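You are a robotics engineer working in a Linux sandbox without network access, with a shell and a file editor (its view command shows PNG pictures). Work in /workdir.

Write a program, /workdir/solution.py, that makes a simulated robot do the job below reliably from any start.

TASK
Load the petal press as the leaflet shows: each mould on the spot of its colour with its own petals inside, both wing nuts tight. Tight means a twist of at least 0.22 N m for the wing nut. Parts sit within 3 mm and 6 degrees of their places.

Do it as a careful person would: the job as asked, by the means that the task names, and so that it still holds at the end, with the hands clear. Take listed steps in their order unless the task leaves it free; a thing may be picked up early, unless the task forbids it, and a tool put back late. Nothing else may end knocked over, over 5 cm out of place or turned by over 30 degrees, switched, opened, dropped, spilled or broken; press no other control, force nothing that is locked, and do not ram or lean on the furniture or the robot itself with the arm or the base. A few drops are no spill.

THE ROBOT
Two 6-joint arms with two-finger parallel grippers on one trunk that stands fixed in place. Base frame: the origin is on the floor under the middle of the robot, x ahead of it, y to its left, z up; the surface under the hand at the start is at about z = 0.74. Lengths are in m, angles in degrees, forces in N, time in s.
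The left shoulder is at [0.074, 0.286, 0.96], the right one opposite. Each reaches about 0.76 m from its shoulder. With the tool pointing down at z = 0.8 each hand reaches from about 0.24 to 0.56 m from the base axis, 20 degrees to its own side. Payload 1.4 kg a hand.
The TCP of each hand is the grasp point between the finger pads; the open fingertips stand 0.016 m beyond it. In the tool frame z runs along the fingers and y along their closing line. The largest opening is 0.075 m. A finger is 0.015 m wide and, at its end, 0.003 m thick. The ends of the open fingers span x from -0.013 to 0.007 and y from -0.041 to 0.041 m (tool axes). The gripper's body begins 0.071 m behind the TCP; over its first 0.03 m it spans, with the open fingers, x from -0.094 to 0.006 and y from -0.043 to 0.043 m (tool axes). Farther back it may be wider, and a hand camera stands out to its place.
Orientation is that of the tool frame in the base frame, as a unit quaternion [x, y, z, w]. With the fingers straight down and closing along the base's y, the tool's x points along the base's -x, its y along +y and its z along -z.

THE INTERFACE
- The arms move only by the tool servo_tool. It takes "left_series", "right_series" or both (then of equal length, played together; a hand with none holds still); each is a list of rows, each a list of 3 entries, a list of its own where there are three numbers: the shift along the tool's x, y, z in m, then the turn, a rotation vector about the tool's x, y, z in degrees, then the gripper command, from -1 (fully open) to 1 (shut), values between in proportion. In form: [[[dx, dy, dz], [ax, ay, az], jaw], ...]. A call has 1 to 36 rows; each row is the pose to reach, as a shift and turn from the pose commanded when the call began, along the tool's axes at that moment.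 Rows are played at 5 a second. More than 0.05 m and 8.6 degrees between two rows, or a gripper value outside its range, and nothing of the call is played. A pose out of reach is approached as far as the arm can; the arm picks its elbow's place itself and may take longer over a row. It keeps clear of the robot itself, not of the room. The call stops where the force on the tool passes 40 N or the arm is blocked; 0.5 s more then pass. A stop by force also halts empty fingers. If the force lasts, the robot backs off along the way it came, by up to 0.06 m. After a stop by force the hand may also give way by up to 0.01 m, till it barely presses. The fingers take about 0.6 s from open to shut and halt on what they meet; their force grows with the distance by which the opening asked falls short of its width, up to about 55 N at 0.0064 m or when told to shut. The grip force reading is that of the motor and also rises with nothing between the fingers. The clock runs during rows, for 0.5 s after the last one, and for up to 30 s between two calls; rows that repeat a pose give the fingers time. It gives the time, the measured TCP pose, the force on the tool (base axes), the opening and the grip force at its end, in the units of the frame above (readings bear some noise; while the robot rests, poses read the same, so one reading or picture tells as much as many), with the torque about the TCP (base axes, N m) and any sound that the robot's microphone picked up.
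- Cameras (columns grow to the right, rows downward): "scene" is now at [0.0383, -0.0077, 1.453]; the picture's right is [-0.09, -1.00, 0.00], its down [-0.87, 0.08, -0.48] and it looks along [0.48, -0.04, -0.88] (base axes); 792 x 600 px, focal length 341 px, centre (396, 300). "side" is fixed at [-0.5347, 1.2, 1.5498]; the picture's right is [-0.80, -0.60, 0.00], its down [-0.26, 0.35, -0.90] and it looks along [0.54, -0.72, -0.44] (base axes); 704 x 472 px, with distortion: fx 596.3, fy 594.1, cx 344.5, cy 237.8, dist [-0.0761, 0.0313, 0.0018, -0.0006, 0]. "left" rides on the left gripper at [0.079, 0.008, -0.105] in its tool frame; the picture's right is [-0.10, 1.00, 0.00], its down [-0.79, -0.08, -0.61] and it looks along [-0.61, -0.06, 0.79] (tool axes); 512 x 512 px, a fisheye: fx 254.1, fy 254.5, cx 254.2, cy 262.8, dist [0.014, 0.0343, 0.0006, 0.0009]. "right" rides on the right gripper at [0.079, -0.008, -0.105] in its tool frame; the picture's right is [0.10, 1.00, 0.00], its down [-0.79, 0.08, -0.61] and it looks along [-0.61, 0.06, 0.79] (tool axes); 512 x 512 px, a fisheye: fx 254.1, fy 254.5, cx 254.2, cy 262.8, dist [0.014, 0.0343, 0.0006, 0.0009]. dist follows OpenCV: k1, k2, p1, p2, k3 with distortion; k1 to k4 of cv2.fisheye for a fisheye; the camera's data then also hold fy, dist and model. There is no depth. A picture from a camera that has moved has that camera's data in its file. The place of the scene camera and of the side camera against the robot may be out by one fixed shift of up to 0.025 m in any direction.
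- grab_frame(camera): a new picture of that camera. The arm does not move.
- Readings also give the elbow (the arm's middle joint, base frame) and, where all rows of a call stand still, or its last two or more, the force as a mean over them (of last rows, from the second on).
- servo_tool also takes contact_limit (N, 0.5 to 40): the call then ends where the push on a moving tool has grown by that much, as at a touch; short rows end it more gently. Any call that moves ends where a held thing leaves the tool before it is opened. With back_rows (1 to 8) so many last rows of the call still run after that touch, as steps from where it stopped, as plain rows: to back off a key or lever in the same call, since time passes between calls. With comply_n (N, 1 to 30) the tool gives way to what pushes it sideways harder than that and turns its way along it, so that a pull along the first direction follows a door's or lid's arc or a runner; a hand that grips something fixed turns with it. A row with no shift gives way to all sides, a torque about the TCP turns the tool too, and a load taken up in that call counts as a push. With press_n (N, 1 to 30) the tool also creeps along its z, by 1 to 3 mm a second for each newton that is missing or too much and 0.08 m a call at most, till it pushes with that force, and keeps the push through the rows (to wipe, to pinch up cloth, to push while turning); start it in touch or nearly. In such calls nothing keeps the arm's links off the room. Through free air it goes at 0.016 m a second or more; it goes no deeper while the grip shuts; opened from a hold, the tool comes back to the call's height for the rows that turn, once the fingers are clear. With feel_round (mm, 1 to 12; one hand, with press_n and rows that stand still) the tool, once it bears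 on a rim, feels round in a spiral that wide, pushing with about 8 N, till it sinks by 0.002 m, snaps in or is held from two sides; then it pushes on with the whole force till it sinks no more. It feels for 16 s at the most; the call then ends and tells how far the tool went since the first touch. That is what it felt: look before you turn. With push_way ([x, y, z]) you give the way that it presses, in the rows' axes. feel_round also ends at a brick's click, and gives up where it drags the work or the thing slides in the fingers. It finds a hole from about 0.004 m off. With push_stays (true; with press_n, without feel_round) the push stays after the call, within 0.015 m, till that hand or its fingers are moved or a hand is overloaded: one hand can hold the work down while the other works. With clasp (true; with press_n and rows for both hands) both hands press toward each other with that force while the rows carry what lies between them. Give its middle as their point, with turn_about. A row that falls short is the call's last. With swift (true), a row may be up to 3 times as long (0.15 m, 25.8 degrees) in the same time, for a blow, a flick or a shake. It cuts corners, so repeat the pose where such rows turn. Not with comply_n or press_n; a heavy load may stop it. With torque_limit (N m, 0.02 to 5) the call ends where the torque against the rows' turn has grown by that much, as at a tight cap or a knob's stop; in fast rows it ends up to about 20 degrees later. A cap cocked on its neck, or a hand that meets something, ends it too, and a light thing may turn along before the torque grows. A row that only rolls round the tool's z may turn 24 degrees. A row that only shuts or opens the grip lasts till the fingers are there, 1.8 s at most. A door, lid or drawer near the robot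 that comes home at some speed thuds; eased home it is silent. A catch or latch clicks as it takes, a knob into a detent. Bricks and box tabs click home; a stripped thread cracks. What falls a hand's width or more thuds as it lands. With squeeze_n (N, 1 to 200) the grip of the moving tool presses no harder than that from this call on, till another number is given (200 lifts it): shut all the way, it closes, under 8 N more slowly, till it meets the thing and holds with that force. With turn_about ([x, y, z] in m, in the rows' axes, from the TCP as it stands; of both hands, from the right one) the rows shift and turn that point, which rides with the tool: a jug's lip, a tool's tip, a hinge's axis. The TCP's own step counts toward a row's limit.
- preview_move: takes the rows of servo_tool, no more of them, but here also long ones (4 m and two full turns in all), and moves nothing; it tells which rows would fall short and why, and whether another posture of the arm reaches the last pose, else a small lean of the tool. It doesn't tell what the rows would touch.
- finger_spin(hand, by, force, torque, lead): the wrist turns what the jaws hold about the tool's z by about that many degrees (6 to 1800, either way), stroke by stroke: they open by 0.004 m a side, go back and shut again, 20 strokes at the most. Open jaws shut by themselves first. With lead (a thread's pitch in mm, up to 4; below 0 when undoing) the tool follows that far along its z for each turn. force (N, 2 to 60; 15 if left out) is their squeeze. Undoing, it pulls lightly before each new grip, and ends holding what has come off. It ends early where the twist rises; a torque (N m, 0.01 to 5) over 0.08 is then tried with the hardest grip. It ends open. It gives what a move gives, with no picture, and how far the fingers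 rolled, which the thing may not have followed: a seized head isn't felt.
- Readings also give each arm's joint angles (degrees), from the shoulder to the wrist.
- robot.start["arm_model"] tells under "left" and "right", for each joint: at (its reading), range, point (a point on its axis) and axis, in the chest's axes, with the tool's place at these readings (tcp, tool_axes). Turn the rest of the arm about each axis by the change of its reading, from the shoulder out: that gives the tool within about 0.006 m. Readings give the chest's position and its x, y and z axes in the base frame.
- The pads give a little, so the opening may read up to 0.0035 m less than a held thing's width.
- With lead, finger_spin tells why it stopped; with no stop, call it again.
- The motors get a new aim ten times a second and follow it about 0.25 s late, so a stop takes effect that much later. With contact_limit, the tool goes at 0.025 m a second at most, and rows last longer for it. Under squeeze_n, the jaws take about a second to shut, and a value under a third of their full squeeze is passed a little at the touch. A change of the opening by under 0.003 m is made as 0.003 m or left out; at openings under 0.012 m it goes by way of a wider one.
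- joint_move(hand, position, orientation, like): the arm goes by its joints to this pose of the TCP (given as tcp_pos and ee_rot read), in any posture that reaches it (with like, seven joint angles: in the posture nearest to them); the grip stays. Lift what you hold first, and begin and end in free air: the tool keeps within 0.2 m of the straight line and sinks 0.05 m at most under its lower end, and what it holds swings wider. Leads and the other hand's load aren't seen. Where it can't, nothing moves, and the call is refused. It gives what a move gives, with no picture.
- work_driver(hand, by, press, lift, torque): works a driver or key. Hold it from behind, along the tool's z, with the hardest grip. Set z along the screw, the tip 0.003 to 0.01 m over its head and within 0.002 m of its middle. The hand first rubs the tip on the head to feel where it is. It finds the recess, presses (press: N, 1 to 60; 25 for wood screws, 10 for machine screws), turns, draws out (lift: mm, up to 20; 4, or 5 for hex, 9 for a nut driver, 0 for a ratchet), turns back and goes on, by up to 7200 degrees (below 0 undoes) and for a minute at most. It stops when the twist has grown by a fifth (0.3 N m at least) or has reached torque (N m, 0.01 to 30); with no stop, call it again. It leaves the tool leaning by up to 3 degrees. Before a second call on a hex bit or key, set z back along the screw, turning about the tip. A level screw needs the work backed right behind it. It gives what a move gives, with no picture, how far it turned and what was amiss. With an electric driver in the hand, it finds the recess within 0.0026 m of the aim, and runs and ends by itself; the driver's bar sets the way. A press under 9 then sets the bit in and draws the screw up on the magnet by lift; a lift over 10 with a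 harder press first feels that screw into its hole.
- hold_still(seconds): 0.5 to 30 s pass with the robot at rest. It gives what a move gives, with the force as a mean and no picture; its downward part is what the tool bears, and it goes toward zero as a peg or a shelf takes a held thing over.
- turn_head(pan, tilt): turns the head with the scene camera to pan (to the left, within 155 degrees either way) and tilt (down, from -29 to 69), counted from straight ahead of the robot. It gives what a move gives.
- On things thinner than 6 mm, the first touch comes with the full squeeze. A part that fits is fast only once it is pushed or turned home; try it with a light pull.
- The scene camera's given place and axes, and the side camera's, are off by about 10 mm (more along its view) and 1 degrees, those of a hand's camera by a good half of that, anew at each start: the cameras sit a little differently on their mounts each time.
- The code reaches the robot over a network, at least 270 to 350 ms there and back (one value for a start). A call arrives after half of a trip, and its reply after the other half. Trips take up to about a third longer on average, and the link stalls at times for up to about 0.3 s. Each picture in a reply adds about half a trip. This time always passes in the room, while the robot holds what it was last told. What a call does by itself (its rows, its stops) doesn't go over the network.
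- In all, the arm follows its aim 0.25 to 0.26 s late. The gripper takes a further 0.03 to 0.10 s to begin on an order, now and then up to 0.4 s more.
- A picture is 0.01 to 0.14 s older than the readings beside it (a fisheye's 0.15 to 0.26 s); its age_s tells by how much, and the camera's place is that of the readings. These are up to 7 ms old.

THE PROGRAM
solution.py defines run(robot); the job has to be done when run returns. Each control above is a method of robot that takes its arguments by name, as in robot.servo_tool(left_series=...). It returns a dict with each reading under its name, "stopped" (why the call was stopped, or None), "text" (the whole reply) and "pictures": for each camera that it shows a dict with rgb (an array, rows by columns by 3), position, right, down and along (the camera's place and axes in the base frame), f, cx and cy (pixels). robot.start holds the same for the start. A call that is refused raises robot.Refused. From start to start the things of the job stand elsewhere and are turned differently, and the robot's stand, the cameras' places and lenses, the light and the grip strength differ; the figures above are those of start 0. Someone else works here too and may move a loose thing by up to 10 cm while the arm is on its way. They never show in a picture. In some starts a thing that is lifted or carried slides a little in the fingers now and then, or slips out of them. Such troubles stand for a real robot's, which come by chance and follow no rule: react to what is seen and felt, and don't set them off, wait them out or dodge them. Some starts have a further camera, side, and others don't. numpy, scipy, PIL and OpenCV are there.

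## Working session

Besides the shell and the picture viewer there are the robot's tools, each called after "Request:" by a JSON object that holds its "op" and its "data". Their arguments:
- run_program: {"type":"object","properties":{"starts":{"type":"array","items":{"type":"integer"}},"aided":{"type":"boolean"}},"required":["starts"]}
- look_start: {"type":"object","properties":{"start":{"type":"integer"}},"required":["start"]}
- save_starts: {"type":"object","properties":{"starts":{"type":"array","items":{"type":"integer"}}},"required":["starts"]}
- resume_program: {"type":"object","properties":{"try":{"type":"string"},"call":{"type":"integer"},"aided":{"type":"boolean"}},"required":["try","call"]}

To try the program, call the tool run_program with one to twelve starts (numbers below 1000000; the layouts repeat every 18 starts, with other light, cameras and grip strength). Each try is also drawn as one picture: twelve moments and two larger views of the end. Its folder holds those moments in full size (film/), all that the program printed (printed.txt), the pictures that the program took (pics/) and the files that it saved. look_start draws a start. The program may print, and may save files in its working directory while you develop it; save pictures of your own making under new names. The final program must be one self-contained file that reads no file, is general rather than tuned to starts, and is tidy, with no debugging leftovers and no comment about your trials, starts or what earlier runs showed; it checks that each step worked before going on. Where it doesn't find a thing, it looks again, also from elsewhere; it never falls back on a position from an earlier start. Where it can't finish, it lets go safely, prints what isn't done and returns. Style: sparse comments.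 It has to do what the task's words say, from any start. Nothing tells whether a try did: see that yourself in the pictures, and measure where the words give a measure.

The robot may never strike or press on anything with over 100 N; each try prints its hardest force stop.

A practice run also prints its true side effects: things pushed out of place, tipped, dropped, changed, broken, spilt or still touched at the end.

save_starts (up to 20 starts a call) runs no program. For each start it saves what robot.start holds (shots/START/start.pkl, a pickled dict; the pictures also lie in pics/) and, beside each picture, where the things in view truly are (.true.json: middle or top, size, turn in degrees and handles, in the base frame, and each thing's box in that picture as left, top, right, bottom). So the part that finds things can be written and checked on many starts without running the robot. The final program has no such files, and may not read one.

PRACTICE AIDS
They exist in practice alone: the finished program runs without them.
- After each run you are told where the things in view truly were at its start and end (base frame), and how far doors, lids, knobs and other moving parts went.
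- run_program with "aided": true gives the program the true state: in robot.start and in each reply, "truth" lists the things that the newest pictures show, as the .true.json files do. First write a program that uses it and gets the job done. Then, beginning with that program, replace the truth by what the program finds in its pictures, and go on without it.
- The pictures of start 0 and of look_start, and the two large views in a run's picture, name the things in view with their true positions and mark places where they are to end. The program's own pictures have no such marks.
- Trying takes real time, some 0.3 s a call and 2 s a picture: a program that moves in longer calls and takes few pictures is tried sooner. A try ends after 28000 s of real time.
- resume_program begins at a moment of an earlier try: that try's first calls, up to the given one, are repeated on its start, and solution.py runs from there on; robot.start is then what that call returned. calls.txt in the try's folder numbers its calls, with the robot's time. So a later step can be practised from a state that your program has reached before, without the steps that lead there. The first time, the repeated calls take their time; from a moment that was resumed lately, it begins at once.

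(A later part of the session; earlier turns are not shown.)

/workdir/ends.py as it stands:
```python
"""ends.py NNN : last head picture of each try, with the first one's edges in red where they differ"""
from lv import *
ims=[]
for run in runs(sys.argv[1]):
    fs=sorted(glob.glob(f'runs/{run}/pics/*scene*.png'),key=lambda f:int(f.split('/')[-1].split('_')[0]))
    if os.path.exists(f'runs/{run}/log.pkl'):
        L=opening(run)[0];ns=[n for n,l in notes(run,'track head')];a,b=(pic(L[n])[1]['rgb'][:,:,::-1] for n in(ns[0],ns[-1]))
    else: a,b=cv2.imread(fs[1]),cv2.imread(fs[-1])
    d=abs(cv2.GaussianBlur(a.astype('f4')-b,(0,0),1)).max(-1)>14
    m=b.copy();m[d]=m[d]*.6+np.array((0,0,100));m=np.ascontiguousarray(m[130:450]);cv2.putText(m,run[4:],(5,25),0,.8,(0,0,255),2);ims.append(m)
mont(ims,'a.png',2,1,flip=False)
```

View /workdir/a.png

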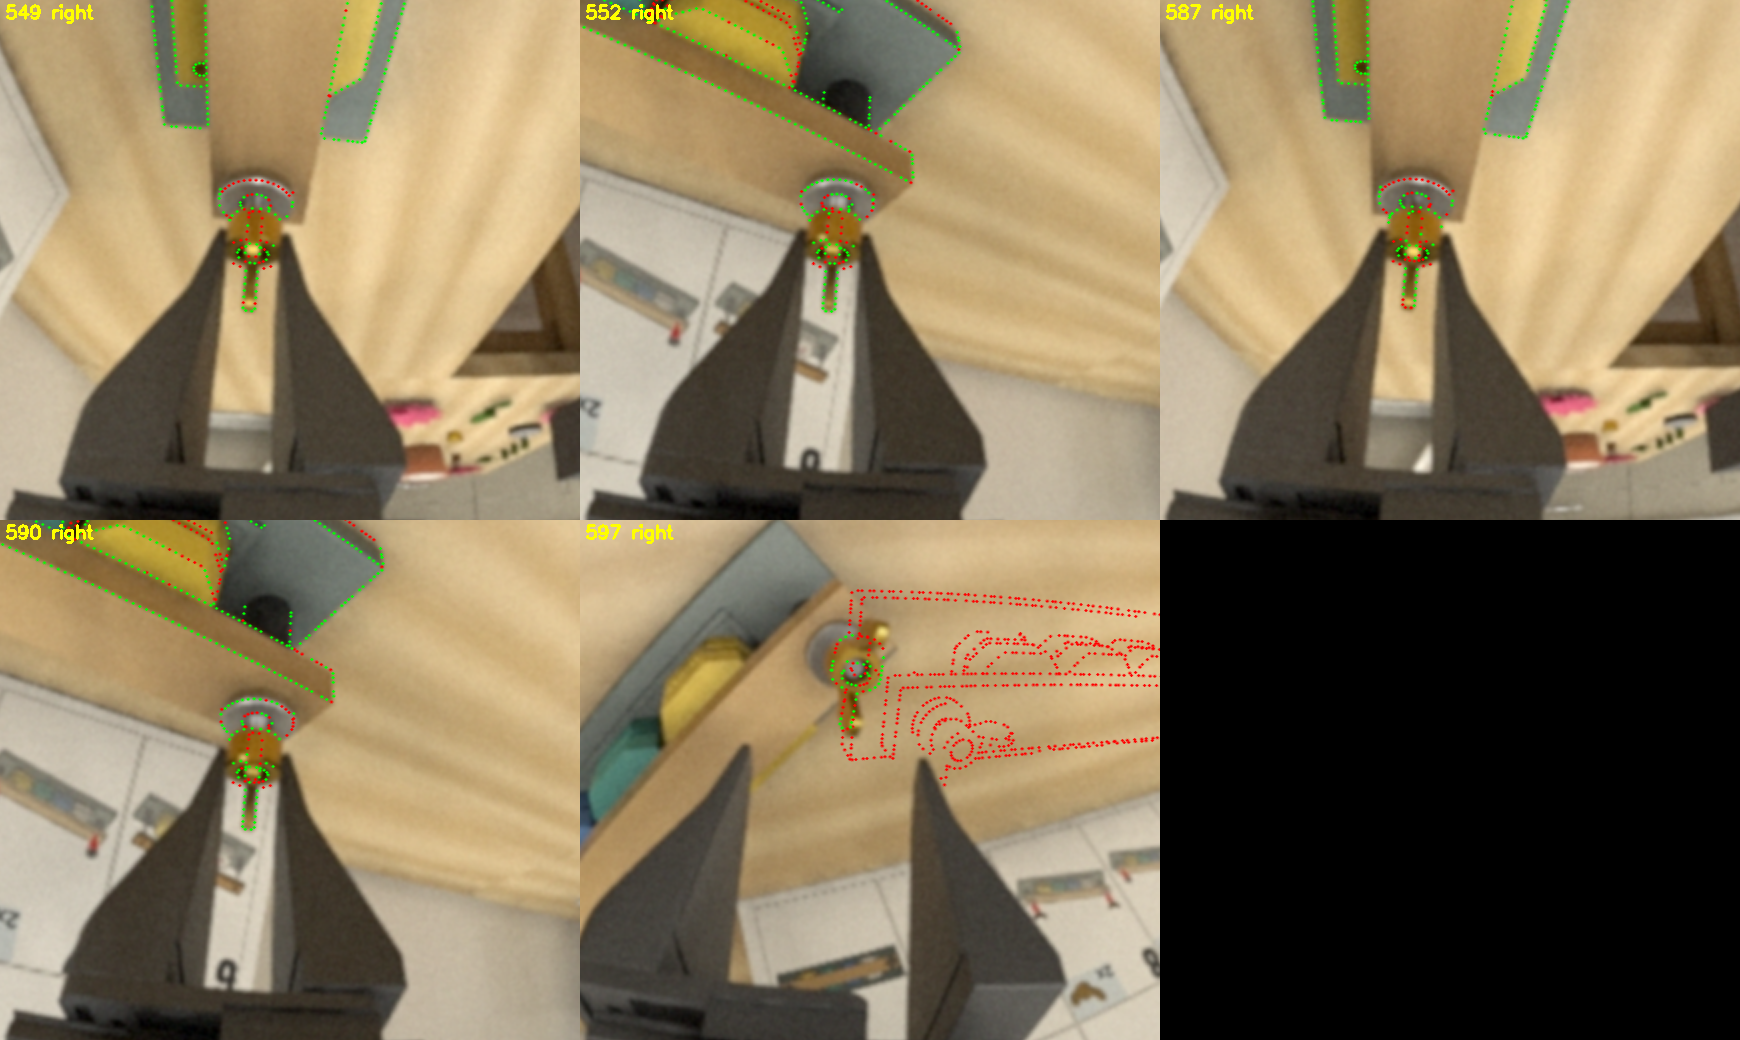

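```bash
cd /workdir && cat src/job.py
```

```text
# ---------------------------------------------------------------- the job

SQUEEZE = {"petal": 6, "lower": 40, "lid": 40}
# How far a part is aimed below where it engages, and how far it has to sink then to count as entered, in mm.
PECKS = {"lower": [(7, 2.3)], "lid": [(8, 4.2)], "nut": [(7, 3.8)]}
DEEP_PECKS = [(10, 4.5), (18, 12)]


class Job:
    PATIENCE = 14

    def __init__(self, robot):
        self.robot, self.bench = robot, Bench(robot)
        b = self.bench
        self.base, self.world = b.base, b.world
        self.stages = [b.lowers, b.petals, b.lids, b.sleeves, [b.bar], b.washers, b.nuts]
        self.beds = dict(zip(b.petals + b.lids, b.lowers * 2))
        self.tight, self.failures = set(), []

    # ------------------------------------------------------------ where things belong

    def free_seats(self, body, stage):
        """The places for a part, in the axes of the press."""
        if body.kind in ("lower", "petal", "lid"):
            xs = [PITCH * (stage.index(body) - 1.5)]
        else:
            xs = [0] if body.kind == "bar" else [-STUD, STUD]
        seats = [flat(x * MM, HOLLOW.get(body.paint, 0) * MM, (PLATE + SEAT[body.kind]) * MM) for x in xs]
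        return [T for T in seats if all(b.seat is None or abs(b.seat - T)[0, 3] > 0.01 for b in stage)]

    def site(self, body, seat):
        """A seat in the room's axes; petals and lids go by their lower mould, which has some play in its pocket."""
        lower = self.beds.get(body)
        if lower is None or lower.seat is None:
            return self.base.pose() @ seat
        return lower.pose() @ inv(lower.seat) @ seat

    def offset(self, body, seat):
        return untwist(inv(self.site(body, seat)) @ body.pose())

    def height(self, body, seat):
        """The highest point of a part's foot over its seat."""
        foot = body.shape.corners[body.shape.corners[:, 2] == 0] * 0.8 * (body.kind in ("lower", "lid", "bar"))
        return apply(twist(self.offset(body, seat)), foot)[:, 2].max()

    # ------------------------------------------------------------ moving about

    def park(self, arm):
        if not arm.parked:
            arm.play(route(self.bench, arm, arm.pose(q=arm.ready)) + [arm.rest])
            arm.parked = True

    def go(self, arm, T, opening=None):
        self.park(arm.other)
        if opening is not None:
            arm.opening = min(opening, arm.WIDE)
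        arm.settle(route(self.bench, arm, T))

    def clearance(self, arm, body, T, width, spares):
        """The opening that keeps the fingers farthest from both the part and its neighbours, and that distance."""
        openings = np.minimum(width + 2 * spares, arm.WIDE)
        gaps = Room(self.bench, [body]).hand(arm, np.array([raised(T, 3 * MM)] * len(spares)), openings)
        best = (np.minimum(gaps, spares) + 0.05 * spares).argmax()
        return openings[best], gaps[best]

    # ------------------------------------------------------------ taking a part

    def sight(self, arm, body, edge_on=False):
        """Makes sure that a part still lies as planned; seen edge on, less of its outline has to show."""
        planned = body.pose()
        self.bench.look(arm, None if edge_on else body)
        change = min((untwist(inv(planned) @ T) for T in twins(body, body.pose())), key=lambda x: abs(x[5]))
        lost = not body.known or (body.missed() and not edge_on)
        if lost or norm(change[:3]) > 8 * MM or norm(change[3:]) > 9 * DEG:
            raise Trouble(body.name + " is not as it was")
        body.move(planned @ twist(change))

    def approach(self, arm, body, grip):
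        self.park(arm.other)
        arm.anchor(arm.goal)
        T = body.pose() @ grip.pose
        over = apply(body.pose(), body.shape.corners)[:, 2].max() - apply(T, TIPS)[:, 2].min() + 6 * MM
        self.go(arm, raised(T, max(0.035, over + 0.009)), grip.width + 0.03)
        self.sight(arm, body)
        T = body.pose() @ grip.pose
        opening, gap = self.clearance(arm, body, T, grip.width, np.arange(3, 11) * MM)
        if gap < -1.5 * MM or (self.bench.changed and not all(b.known for b in self.bench.parts)):
            raise Trouble("things have moved near " + body.name)
        arm.opening = opening
        arm.settle([arm.near(raised(T, over), 0.0)])

    def reach_round(self, arm, body, grip, slack):
        """Lowers the open fingers round a part and tells how far they are off."""
        aim = np.zeros(6)
        for attempt in range(4):
            arm.glide(body.pose() @ grip.pose @ twist(aim), 3 * MM)
            self.sight(arm, body, grip.lean > 40 * DEG)
            off = untwist(inv(arm.pose()) @ body.pose() @ grip.pose)
            note("pick", body.name, "off", off[:3] / MM, off[3:] / DEG, "support", round(body.support, 2))
            if (abs(off) < sigmas(2, 1.2, 2.5, 2.5) * (slack + attempt ** 2 / 6)).all():
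                return off
            aim += 0.5 * np.clip(off, -sigmas(4, 3, 3, 3), sigmas(4, 3, 3, 3))
            arm.rise(6 * MM)
        raise Trouble("the fingers do not get round " + body.name)

    def grasp(self, arm, body, grip):
        off = self.reach_round(arm, body, grip, 1.25 if body.fallen() else 1)
        arm.jaws(0.0, squeeze_n=SQUEEZE.get(body.kind, 200))
        note("width", arm.width / MM, grip.width / MM, arm.reply[arm.name + "_grip_force"])
        if not grip.narrowest - 4.5 * MM < arm.width < grip.width + (6 if grip.rough else 2.5) * MM:
            body.sure = False
            self.world.loosen(body.at, sigmas(3, 0, 0, 3))
            raise Trouble("the grip on %s failed" % body.name)
        return off

    def gripped(self, arm, body, grip, off):
        """The closing fingers centre a part and square it up, as far as friction lets them."""
        off[[1, 3] + [5] * (body.kind not in ("petal", "nut"))] = 0
        squared = np.clip((grip.width - arm.width - MM) / (grip.width - grip.narrowest + 1e-6), 0, 1)
        G = grip.pose @ twist(squared * untwist(inv(grip.pose) @ grip.square))
        body.move(raised(arm.pose() @ twist(off) @ inv(G), 0.4 * MM))
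        self.world.loosen(body.at, sigmas(0.9, 0.3, 0.7, 2 * (body.kind not in ROUND)) * (3.5 if grip.rough else 1))

    def taken(self, arm, body):
        arm.holding = body
        self.bench.look(arm)
        body.hang(arm)

    def pick(self, move):
        arm, body = move.arm, move.body
        body.move(move.start)
        self.world.loosen(body.at, sigmas(1, 0, 0, 0))
        self.approach(arm, body, move.grip)
        self.gripped(arm, body, move.grip, self.grasp(arm, body, move.grip))
        self.taken(arm, body)
        note("took", body.name, body.local[:3, 3] / MM, round(body.support, 2))
        arm.rise(0.02)

    def watch(self, arm):
        """Looks at the held part, which may have sagged in the fingers."""
        body, (x, y, _) = arm.holding, arm.pose()[:3, :3].T
        if arm.width < 8 * MM:
            raise Trouble(body.name + " has slipped out")
        pads = apply(arm.pose(), (0, 0, 12 * MM))
        body.doubt([MM * UP, 0.15 * MM * x, 0.1 * MM * y], [1.2 * DEG * y, 0.2 * DEG * x, 0.3 * DEG * UP], pads)
        view = self.bench.look(arm)
        if body.support < 0.5:
            note("regain", body.support)
            before, support = (body.local, self.world.P.copy()), body.support
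            body.doubt([3 * MM * UP, 1.5 * MM * x], [5 * DEG * y, 2 * DEG * UP], pads)
            self.bench.follow(view, arm)
            if support > 0.25 and body.support < support + 0.08:
                body.local, self.world.P = before

    # ------------------------------------------------------------ fitting a part

    def carried(self, body, seat, height):
        """The tool's pose that holds a part over a seat."""
        return raised(self.site(body, seat), height) @ inv(body.local)

    def landing(self, arm, body, seat):
        """Where a held part has come down. A petal stack's distance from the camera follows from the rim's height."""
        off = self.offset(body, seat)
        if body.kind == "petal":
            entry, sight = ENTRY["petal"] * MM, unit(apply(inv(body.pose()), arm.camera.pose()[:3, 3]))
            off[:3] -= sight / max(sight[2], 0.3) * (off[2] - np.clip(off[2], entry - 1.5 * MM, entry))
        return off

    def offer(self, arm, stack, seat, aim, attempt):
        """Brings a petal stack onto the rim of its hollow, from where it drops in when let go."""
        arm.glide(self.carried(stack, aim, (ENTRY["petal"] - 2.5) * MM), 2 * MM)
        self.watch(arm)
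        off = self.landing(arm, stack, seat)
        note("PECK", stack.name, attempt, "slid", off[:3] / MM, off[3:] / DEG, stack.local[:3, 3] / MM)
        return norm(off[:2]) < (1.6 + 0.25 * attempt) * MM and abs(off[5]) < 2.5 * DEG

    def peck(self, arm, body, seat, aim, attempt):
        entry = ENTRY[body.kind] * MM
        for depth, enough in PECKS.get(body.kind, DEEP_PECKS):
            arm.press(self.carried(body, aim, entry - depth * MM), 2 * MM, 1.5)
            self.watch(arm)
            off, sunk = self.offset(body, seat), entry - self.height(body, seat) > enough * MM
            note("PECK", body.name, attempt, (entry - self.height(body, seat)) / MM, off[:3] / MM, off[3:] / DEG, round(body.support, 2), body.local[:3, 3] / MM)
            if not sunk or norm(off[:2]) > 4 * MM:
                return False
        return body.kind != "nut" or self.start_thread(arm, body, seat)

    def insert(self, arm, body, seat):
        """Comes down on the place again and again, a little aside each time, until the part goes in."""
        entry, learnt = ENTRY[body.kind] * MM, np.zeros(6)
        self.go(arm, self.carried(body, seat, entry + 14 * MM))
        self.watch(arm)
        note("held", body.name, self.offset(body, seat)[:3] / MM, round(body.support, 2), body.local[:3, 3] / MM)
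        for attempt in range(10):
            tips = apply(inv(body.local), TIPS)[:, 2].min()
            if self.base.gone() or body.gone() or (attempt > 1 and tips < (TIP_HEIGHT[body.kind] - 4.5) * MM):
                break
            reach, way = 0.6 * MM * math.sqrt(max(0, attempt - 1)) * (body.kind != "petal"), 2.4 * attempt
            aside = np.array([reach * math.cos(way), reach * math.sin(way), 0, 0, 0, 0])
            aim = seat @ twist(aside + learnt)
            arm.settle([arm.near(self.carried(body, aim, entry + 7 * MM), 0.0)])
            if not attempt:
                self.watch(arm)
            if (self.offer if body.kind == "petal" else self.peck)(arm, body, seat, aim, attempt):
                return
            learnt += np.clip(aside - self.landing(arm, body, seat), -sigmas(2, 0, 0, 1), sigmas(2, 0, 0, 1)) / 3.5
            self.world.loosen(self.base.at, sigmas(0.4, 0, 0, 0.15))
            arm.rise(max(entry + 5 * MM - self.offset(body, seat)[2], 4 * MM))
        raise Trouble(body.name + " does not go in")

    def release(self, arm, parent):
        body, arm.holding = arm.holding, None
        body.hang(parent)
        arm.jaws(self.clearance(arm, body, arm.pose(), arm.width, np.array([2, 3, 4.5, 6]) * MM)[0])

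    def set_down(self, arm, body, T):
        self.go(arm, raised(T, 0.04) @ inv(body.local))
        self.watch(arm)
        arm.settle([arm.near(raised(T, 0.01) @ inv(body.local), 0.0)])
        arm.press(raised(T, -1.5 * MM) @ inv(body.local), 3 * MM, 1.0)
        self.release(arm, None)
        if tilt_of(T) < 45 * DEG:
            level = flat(*body.pose()[:2, 3], apply(T, body.shape.corners)[:, 2].min(), yaw_of(body.pose()))
            body.put(level, sigmas(2, 0.05, 0.05, body.yaw_doubt(2)))
        else:
            self.world.loosen(body.at, sigmas(2, 2, 4, body.yaw_doubt(2)))
        arm.rise(0.03)
        self.bench.look(arm, body)

    def fit(self, arm, body, seat):
        if body.kind not in ("petal", "nut") and self.height(body, seat) > MM:
            arm.press(self.carried(body, seat, -1.5 * MM), 4 * MM, 1.0)
        note("down", self.offset(body, seat)[:3] / MM)
        self.release(arm, self.base)
        if body.kind == "petal":
            return Bedding(self, arm, body, seat).work()
        self.world.loosen(body.at, sigmas(0.6, 1.5, 1.5, body.yaw_doubt(1)))
        arm.rise(0.03)
        self.verify(arm, body, seat)

    def verify(self, arm, body, seat):
        """What has gone down a stud is caught there; anything else has to look as good on its seat as off it."""
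        if body.kind == "nut":
            seat = seat @ twist(self.offset(body, seat) * (0, 0, 1, 0, 0, 1))
        view = self.bench.picture(arm.name)
        self.bench.follow(view, arm)
        x, free = self.offset(body, seat), body.support
        sigma = sigmas(0.5, 1.5 if body.kind == "nut" else 0.5, 0.3, body.yaw_doubt(1.5 if body.kind == "nut" else 0.7))
        least = min(0.25, free - 0.12) if body.kind in (*ROUND, "nut") else max(0.45, free - 0.12)
        if self.bench.confirm(view, arm, body, self.site(body, seat), sigma, least):
            body.seat = seat
        note("RESULT", body.name, True, body.seat is not None, x[:3] / MM, x[3:] / DEG, "support", free, body.support)
        if body.seat is None:
            body.sure = free > 0.6
            self.world.loosen(body.at, sigmas(1, 2, 3, body.yaw_doubt(1)))
            raise Trouble(body.name + " is not seated")

    def place(self, move):
        arm, body, seat = move.arm, move.body, inv(self.base.pose()) @ move.end
        self.pick(move)
        if not move.final:
            return self.set_down(arm, body, move.end)
        try:
            self.insert(arm, body, seat)
        except Exception:
            if arm.width > 8 * MM and not self.threaded(body, seat):
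                self.set_down(arm, body, move.start)
            raise
        self.fit(arm, body, seat)

    # ------------------------------------------------------------ the wing nuts

    def threaded(self, body, seat):
        return body.kind == "nut" and norm(self.offset(body, seat)[:2]) < 4 * MM and self.height(body, seat) < 9 * MM

    def start_thread(self, arm, nut, seat):
        """Turns the nut under a light push, then tries with a pull whether the thread has taken."""
        T, axis = arm.pose(), nut.pose()[:3, 3]
        turn = arm.led([arm.near(turned(T, axis, -a * DEG), 0.0) for a in range(5, 61, 5)])
        arm.play([q + arm.strain(q, axis, 3) for q in turn])
        arm.play([arm.q - arm.bias + arm.strain(arm.q, axis, -force) for force in (0, 2, 4, 5, 5)])
        self.watch(arm)
        note("THREAD", self.height(nut, seat) / MM)
        return self.threaded(nut, seat)

    # ------------------------------------------------------------ the whole job

    def recover(self):
        """Lets go and lifts the hands clear."""
        for arm in self.bench.arms:
            if arm.parked:
                continue
            body = arm.holding
            if body and arm.width > 8 * MM:
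                self.release(arm, None)
                self.world.loosen(body.at, sigmas(3, 4, 4, body.yaw_doubt(2)))
            elif body:
                body.forget()
                arm.holding = None
            elif arm.opening == 0 and arm.width > 3 * MM:
                arm.jaws(arm.width + 0.012)
            if arm.pose()[2, 3] < TABLE + 0.1:
                arm.rise(0.03)
            if arm.opening < 0.03:
                arm.jaws(0.05)
            self.bench.look(arm, body)

    def look_round(self, arm, stops):
        side, (x, y, _) = arm.chain.side, self.base.pose()[:3, 3]
        for dy, z, yaw, opening in stops:
            R = rot_axis(1, -10 * DEG) @ rot_axis(2, yaw * side) @ DOWN
            self.go(arm, pose(R, (x - 0.07, y + dy * side + 0.04, z)), opening)
            self.bench.look(arm)
            yield

    def search(self, wanted):
        """Looks with the head, and then with the hands, until these parts are found."""
        for arm in self.bench.arms:
            self.park(arm)
        self.bench.survey()
        for arm in self.bench.arms[::-1]:
            tour = self.look_round(arm, [(dy, 0.95, yaw, arm.WIDE) for dy, yaw in ((0.2, 0.3), (0.4, -0.2), (0.3, 1.2), (0.1, -1.2))])
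            while not all(b.known for b in wanted) and next(tour, True) is None:
                pass

    def prepare(self):
        """Finds the parts with the head, and learns each arm's errors from a few pictures."""
        for arm in self.bench.arms:
            arm.parked = arm.anchor(arm.rest)
            self.park(arm)
        for pan, tilt in ((0, 58), (-12, 52), (12, 64)):
            self.robot.turn_head(pan=pan, tilt=tilt)
            if self.bench.explore():
                break
        else:
            raise Trouble("the press is not to be seen")
        for arm in self.bench.arms[::-1]:
            list(self.look_round(arm, ((0.15, 0.92, 0.0, 0.075), (0.25, 0.88, 0.9, 0.0), (0.12, 0.87, -1.3, 0.04))))

    def next_move(self, stage, todo):
        moves = [Planner(self.bench, b, self.failures).plan(self.base.pose() @ seat) for b in todo if b.known
                 for seat in self.free_seats(b, stage)]
        moves = [m for m in moves if m.cost < np.inf]
        if not moves:
            self.bench.changed = True
            raise Trouble("found no way to fit " + ", ".join(b.name for b in todo))
        move = min(moves, key=lambda m: 0.3 * m.cost + m.arm.parked - 3 * m.grip.cost * m.final
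                   - 600 * apply(m.start, m.body.shape.middle)[2])
        note("PLAN", move.body.name, move.arm.name, round(move.grip.lean / DEG), move.grip.width / MM, round(move.cost, 1), move.final, show(move.start), show(move.end))
        return move

    def undone(self):
        return ([b.name + " is not fitted" for stage in self.stages for b in stage if b.seat is None]
                + [nut.name + " is not tight" for nut in self.bench.nuts if nut not in self.tight])

    def step(self):
        if self.bench.mapped is None:
            return self.prepare()
        for stage in self.stages:
            todo = [b for b in stage if b.seat is None]
            if todo and (self.bench.changed or not all(b.known for b in todo)):
                self.search(todo)
            if todo:
                self.failures.append(self.next_move(stage, todo))
                self.place(self.failures[-1])
                return self.failures.pop()
        if self.bench.changed:
            self.search([])
        nut = next(nut for nut in self.bench.nuts[::-1] if nut not in self.tight)
        Tightening(self, nut).work()
        self.tight.add(nut)

    def work(self):
        fewest, idle, upset = np.inf, 0, False
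        while self.undone() and idle < self.PATIENCE:
            try:
                if upset:
                    self.recover()
                upset = False
                self.step()
            except Exception as trouble:
                print(trouble)
                upset = True
            idle = 0 if len(self.undone()) < fewest else idle + 1
            fewest = min(fewest, len(self.undone()))
        try:
            if upset:
                self.recover()
            self.search([])
        except Exception as trouble:
            print(trouble)
        print("Not done: " + "; ".join(self.undone()) if self.undone() else "The press is loaded and tight.")


class Bedding:
    """Checks that a petal stack lies down in its hollow, and nudges it off the rim with the shut fingers if not."""

    def __init__(self, job, arm, stack, seat):
        self.job, self.arm, self.stack, self.seat = job, arm, stack, seat

    def stance(self, spots, turn, way=(0, 0)):
        """Poses of the fingertips just over these spots of the mould, best about so far round from the present
        heading, and with their flat side facing along the way."""
        arm, top = self.arm, raised(self.job.site(self.stack, self.seat), (ENTRY["petal"] + 0.8) * MM)
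        planner = Planner(self.job.bench, self.stack, holds=[(k * math.pi / 8, 0) for k in range(16)])
        poses = top @ pose(p=at(spots, 0))
        apart = norm(rotvec((inv(arm.pose()) @ top @ planner.G)[:, :3, :3]))
        costs = planner.costs(arm, poses).max(0) + (6 if turn else 0.3) * (apart - turn) ** 2
        costs -= 1.5 * abs(planner.G[:, :2, 1] @ way) ** 2
        if costs.min() == np.inf:
            raise Trouble("found no way to bed " + self.stack.name)
        note("stance", apart[costs.argmin()] / DEG, planner.leans[costs.argmin()] / DEG, planner.G[costs.argmin(), :2, 0] @ way, costs.min())
        return poses @ planner.G[costs.argmin()]

    def inspect(self):
        """One picture cannot tell a shift from a lift, so the stack is seen from two sides."""
        job, stack = self.job, self.stack
        stack.put(raised(job.site(stack, self.seat), MM), sigmas(1.5, 1.5, 3, 2.5), job.base)
        job.bench.follow(job.bench.picture(self.arm.name), self.arm)
        support = stack.support
        job.go(self.arm, raised(self.stance([(0, 0)], 75 * DEG)[0], 0.025), 0.0)
        job.bench.look(self.arm, stack)
        off = job.offset(stack, self.seat)
        note("INSPECT", stack.name, support, stack.support, off[:3] / MM, off[3:] / DEG)
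        level = off[2] / MM + norm(off[3:5]) / (3 * DEG) < 1.6
        return stack.known and min(support, stack.support) > 0.5 and level and (abs(off) < sigmas(2.5, 2, 4, 4)).all()

    def nudge(self, again):
        arm, off, outline = self.arm, self.job.offset(self.stack, self.seat), PETALS[self.stack.paint] * MM
        ways = np.array([(1, 0), (-1, 0), (0, 1), (0, -1)])
        need = ways @ (off[:2] / (1.5 * MM) + np.array([-off[4], off[3]]) / (4 * DEG)) * (1, 1, 1, 1.5)
        k = (need / (1 + 2 * again)).argmax()
        again[k] += 1
        way, reach = ways[k], outline @ ways[k]
        edge = outline[reach == reach.max()].mean(0)
        start, end = self.stance([edge + way * (14 * MM + max(way @ off[:2], 0)), edge - way * 1.5 * MM], 0, way)
        self.job.go(arm, raised(start, 0.02), 0.0)
        arm.glide(start, 4 * MM)
        arm.glide(end, 3 * MM, start=start)
        note("nudged", way, (arm.pose() - end)[:3, 3] / MM)
        arm.glide(start, start=end)
        self.job.go(arm, raised(end, 0.025))

    def work(self):
        stack, again = self.stack, np.zeros(4)
        self.arm.rise(0.025)
        while not self.inspect():
            off = self.job.offset(stack, self.seat)
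            if not stack.known or again.sum() > 4 or (abs(off) > sigmas(8, 8, 25, 14)).any():
                level = self.job.site(stack, self.seat) @ flat(*off[:2], ENTRY["petal"] * MM, off[5])
                if stack.known:
                    stack.put(level, sigmas(1.5, 0.2, 0.2, 3), self.job.base)
                raise Trouble(stack.name + " is not seated")
            self.nudge(again)
        stack.seat = self.seat


class Tightening:
    """Runs a wing nut down its stud, stroke by stroke. The wrist's torque reading includes its own friction."""
    LIGHT_SQUEEZE, BEARING, TIGHT = 22, 0.12, 0.6
    OPEN = 0.055

    def __init__(self, job, nut):
        self.job, self.nut = job, nut
        self.arm, self.lean, self.low, self.high = Planner(job.bench, nut, holds=[(0, 50)]).sweep()
        note("WRENCH", self.arm.name, self.lean / DEG, self.low / DEG, self.high / DEG)

    def heading(self, T):
        middle = (self.low + self.high) / 2
        return middle + wrap(yaw_of(T @ pose(DOWN)) - middle)

    def grip(self):
        """The grip on the hub that leaves the longest stroke; the wings may pass askew between the fingers."""
        wings, behind = yaw_of(self.nut.pose()), max(25 * DEG, 185 * DEG - (self.high - self.low))
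        ahead = (self.high + behind - wings) % math.pi - behind
        return Grip(self.nut, self.lean, self.high - max(ahead - 10 * DEG, 0) - wings, HUB)

    def swing(self, T, end, step=8 * DEG):
        """Joint poses that are T turned about the stud, from the present heading to another."""
        start, axis = self.heading(self.arm.pose()), self.nut.pose()[:3, 3]
        headings = np.linspace(start, end, int(abs(end - start) / step) + 2)[1:]
        return [self.arm.near(turned(T, axis, a - self.heading(T)), 0.0) for a in headings]

    def stroke(self):
        """Turns the nut lightly till it bears, then in small firm steps, and tells whether it is tight."""
        arm, T, torques = self.arm, self.arm.pose(), [0.0]
        try:
            arm.play(arm.led(self.swing(T, self.low)), torque_limit=self.BEARING)
        except Trouble:
            note("LIMIT", (self.heading(T) - self.heading(arm.pose())) / DEG, arm.reply[arm.name + "_moment"])
            for q in self.swing(T, self.low, 2.5 * DEG):
                arm.play(arm.led([q]), squeeze_n=200)
                torques.append(arm.reply[arm.name + "_moment"][2])
                note("twist", (self.heading(T) - self.heading(arm.pose())) / DEG, (arm.goal + arm.bias - arm.q) / DEG, arm.reply[arm.name + "_moment"], arm.reply[arm.name + "_wrist_force"], arm.width / MM)
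                if np.mean(torques[-2:]) > self.TIGHT:
                    return True
        return False

    def advance(self, angle):
        """Moves the nut's model along the thread and checks it against a picture."""
        nut, world = self.nut, self.job.world
        z = max(nut.local[2, 3] - LEAD * MM * angle / (2 * math.pi), (PLATE + SEAT["nut"]) * MM)
        nut.local = nut.seat = flat(*nut.seat[:2, 3], z, yaw_of(nut.local) - angle)
        nut.sure = False
        world.reset(nut.at, sigmas(0.2, 0.5, 0.1, 5))
        world.loosen(self.job.base.at, sigmas(1, 0, 0, 1))
        self.job.bench.look(self.arm)
        note("TWISTED", angle / DEG, show(nut.local), "slip", wrap(yaw_of(nut.local) - yaw_of(nut.seat), math.pi) / DEG, nut.support, show(self.job.base.pose()))

    def work(self):
        arm, nut = self.arm, self.nut
        self.job.go(arm, raised(nut.pose() @ self.grip().pose, 0.03), self.OPEN)
        self.advance(0.0)
        for _ in range(50):
            grip = self.grip()
            T = raised(nut.pose() @ grip.pose, 5 * MM)
            arm.settle(self.swing(T, self.heading(T)))
            self.job.reach_round(arm, nut, grip, 1.6)
            arm.jaws(0.0, squeeze_n=self.LIGHT_SQUEEZE)
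            note("width", arm.width / MM)
            tight = self.stroke()
            arm.jaws(self.OPEN)
            self.advance(self.heading(T) - self.heading(arm.pose()))
            if tight:
                break
        arm.rise(0.035)
        if not tight or nut.local[2, 3] > (PLATE + SEAT["nut"] + 3) * MM:
            raise Trouble(nut.name + " does not run down its thread")


def run(robot):
    Job(robot).work()
```

```bash
cd /workdir && cat build.sh && ls src && wc src/*.py && python ends.py 020
```

```text
#!/bin/bash
cd /workdir/src
M="kin.py cam.py shape.py view.py parts.py world.py find.py arm.py bench.py plan.py job.py"
cat devhead.py $M snap.py devtail.py "$@" > ../solution.py
python -c "import ast;ast.parse(open('/workdir/solution.py').read())"
arm.py
bench.py
cam.py
devhead.py
devtail.py
find.py
job.py
kin.py
parts.py
plan.py
probe1.py
probe2.py
probe3.py
probe4.py
shape.py
snap.py
view.py
world.py
x1.py
x2.py
x3.py
x4.py
x5.py
   184   1216   9945 src/arm.py
   224   1445  12348 src/bench.py
    38    211   1590 src/cam.py
     2      3     49 src/devhead.py
    36    123   2124 src/devtail.py
   222   1466  11297 src/find.py
   534   3140  26621 src/job.py
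   172    766   5328 src/kin.py
   108    622   4550 src/parts.py
   307   2466  17533 src/plan.py
    45     91   2127 src/probe1.py
    66    131   3052 src/probe2.py
    34     88   1634 src/probe3.py
    45     76   1963 src/probe4.py
    97    544   4185 src/shape.py
    19     85   1006 src/snap.py
   225   1562  11802 src/view.py
   172    884   7320 src/world.py
   108    304   6520 src/x1.py
     5      7    128 src/x2.py
     6      8    226 src/x3.py
    23     79   1524 src/x4.py
    37    107   2303 src/x5.py
  2709  15424 135175 total
```

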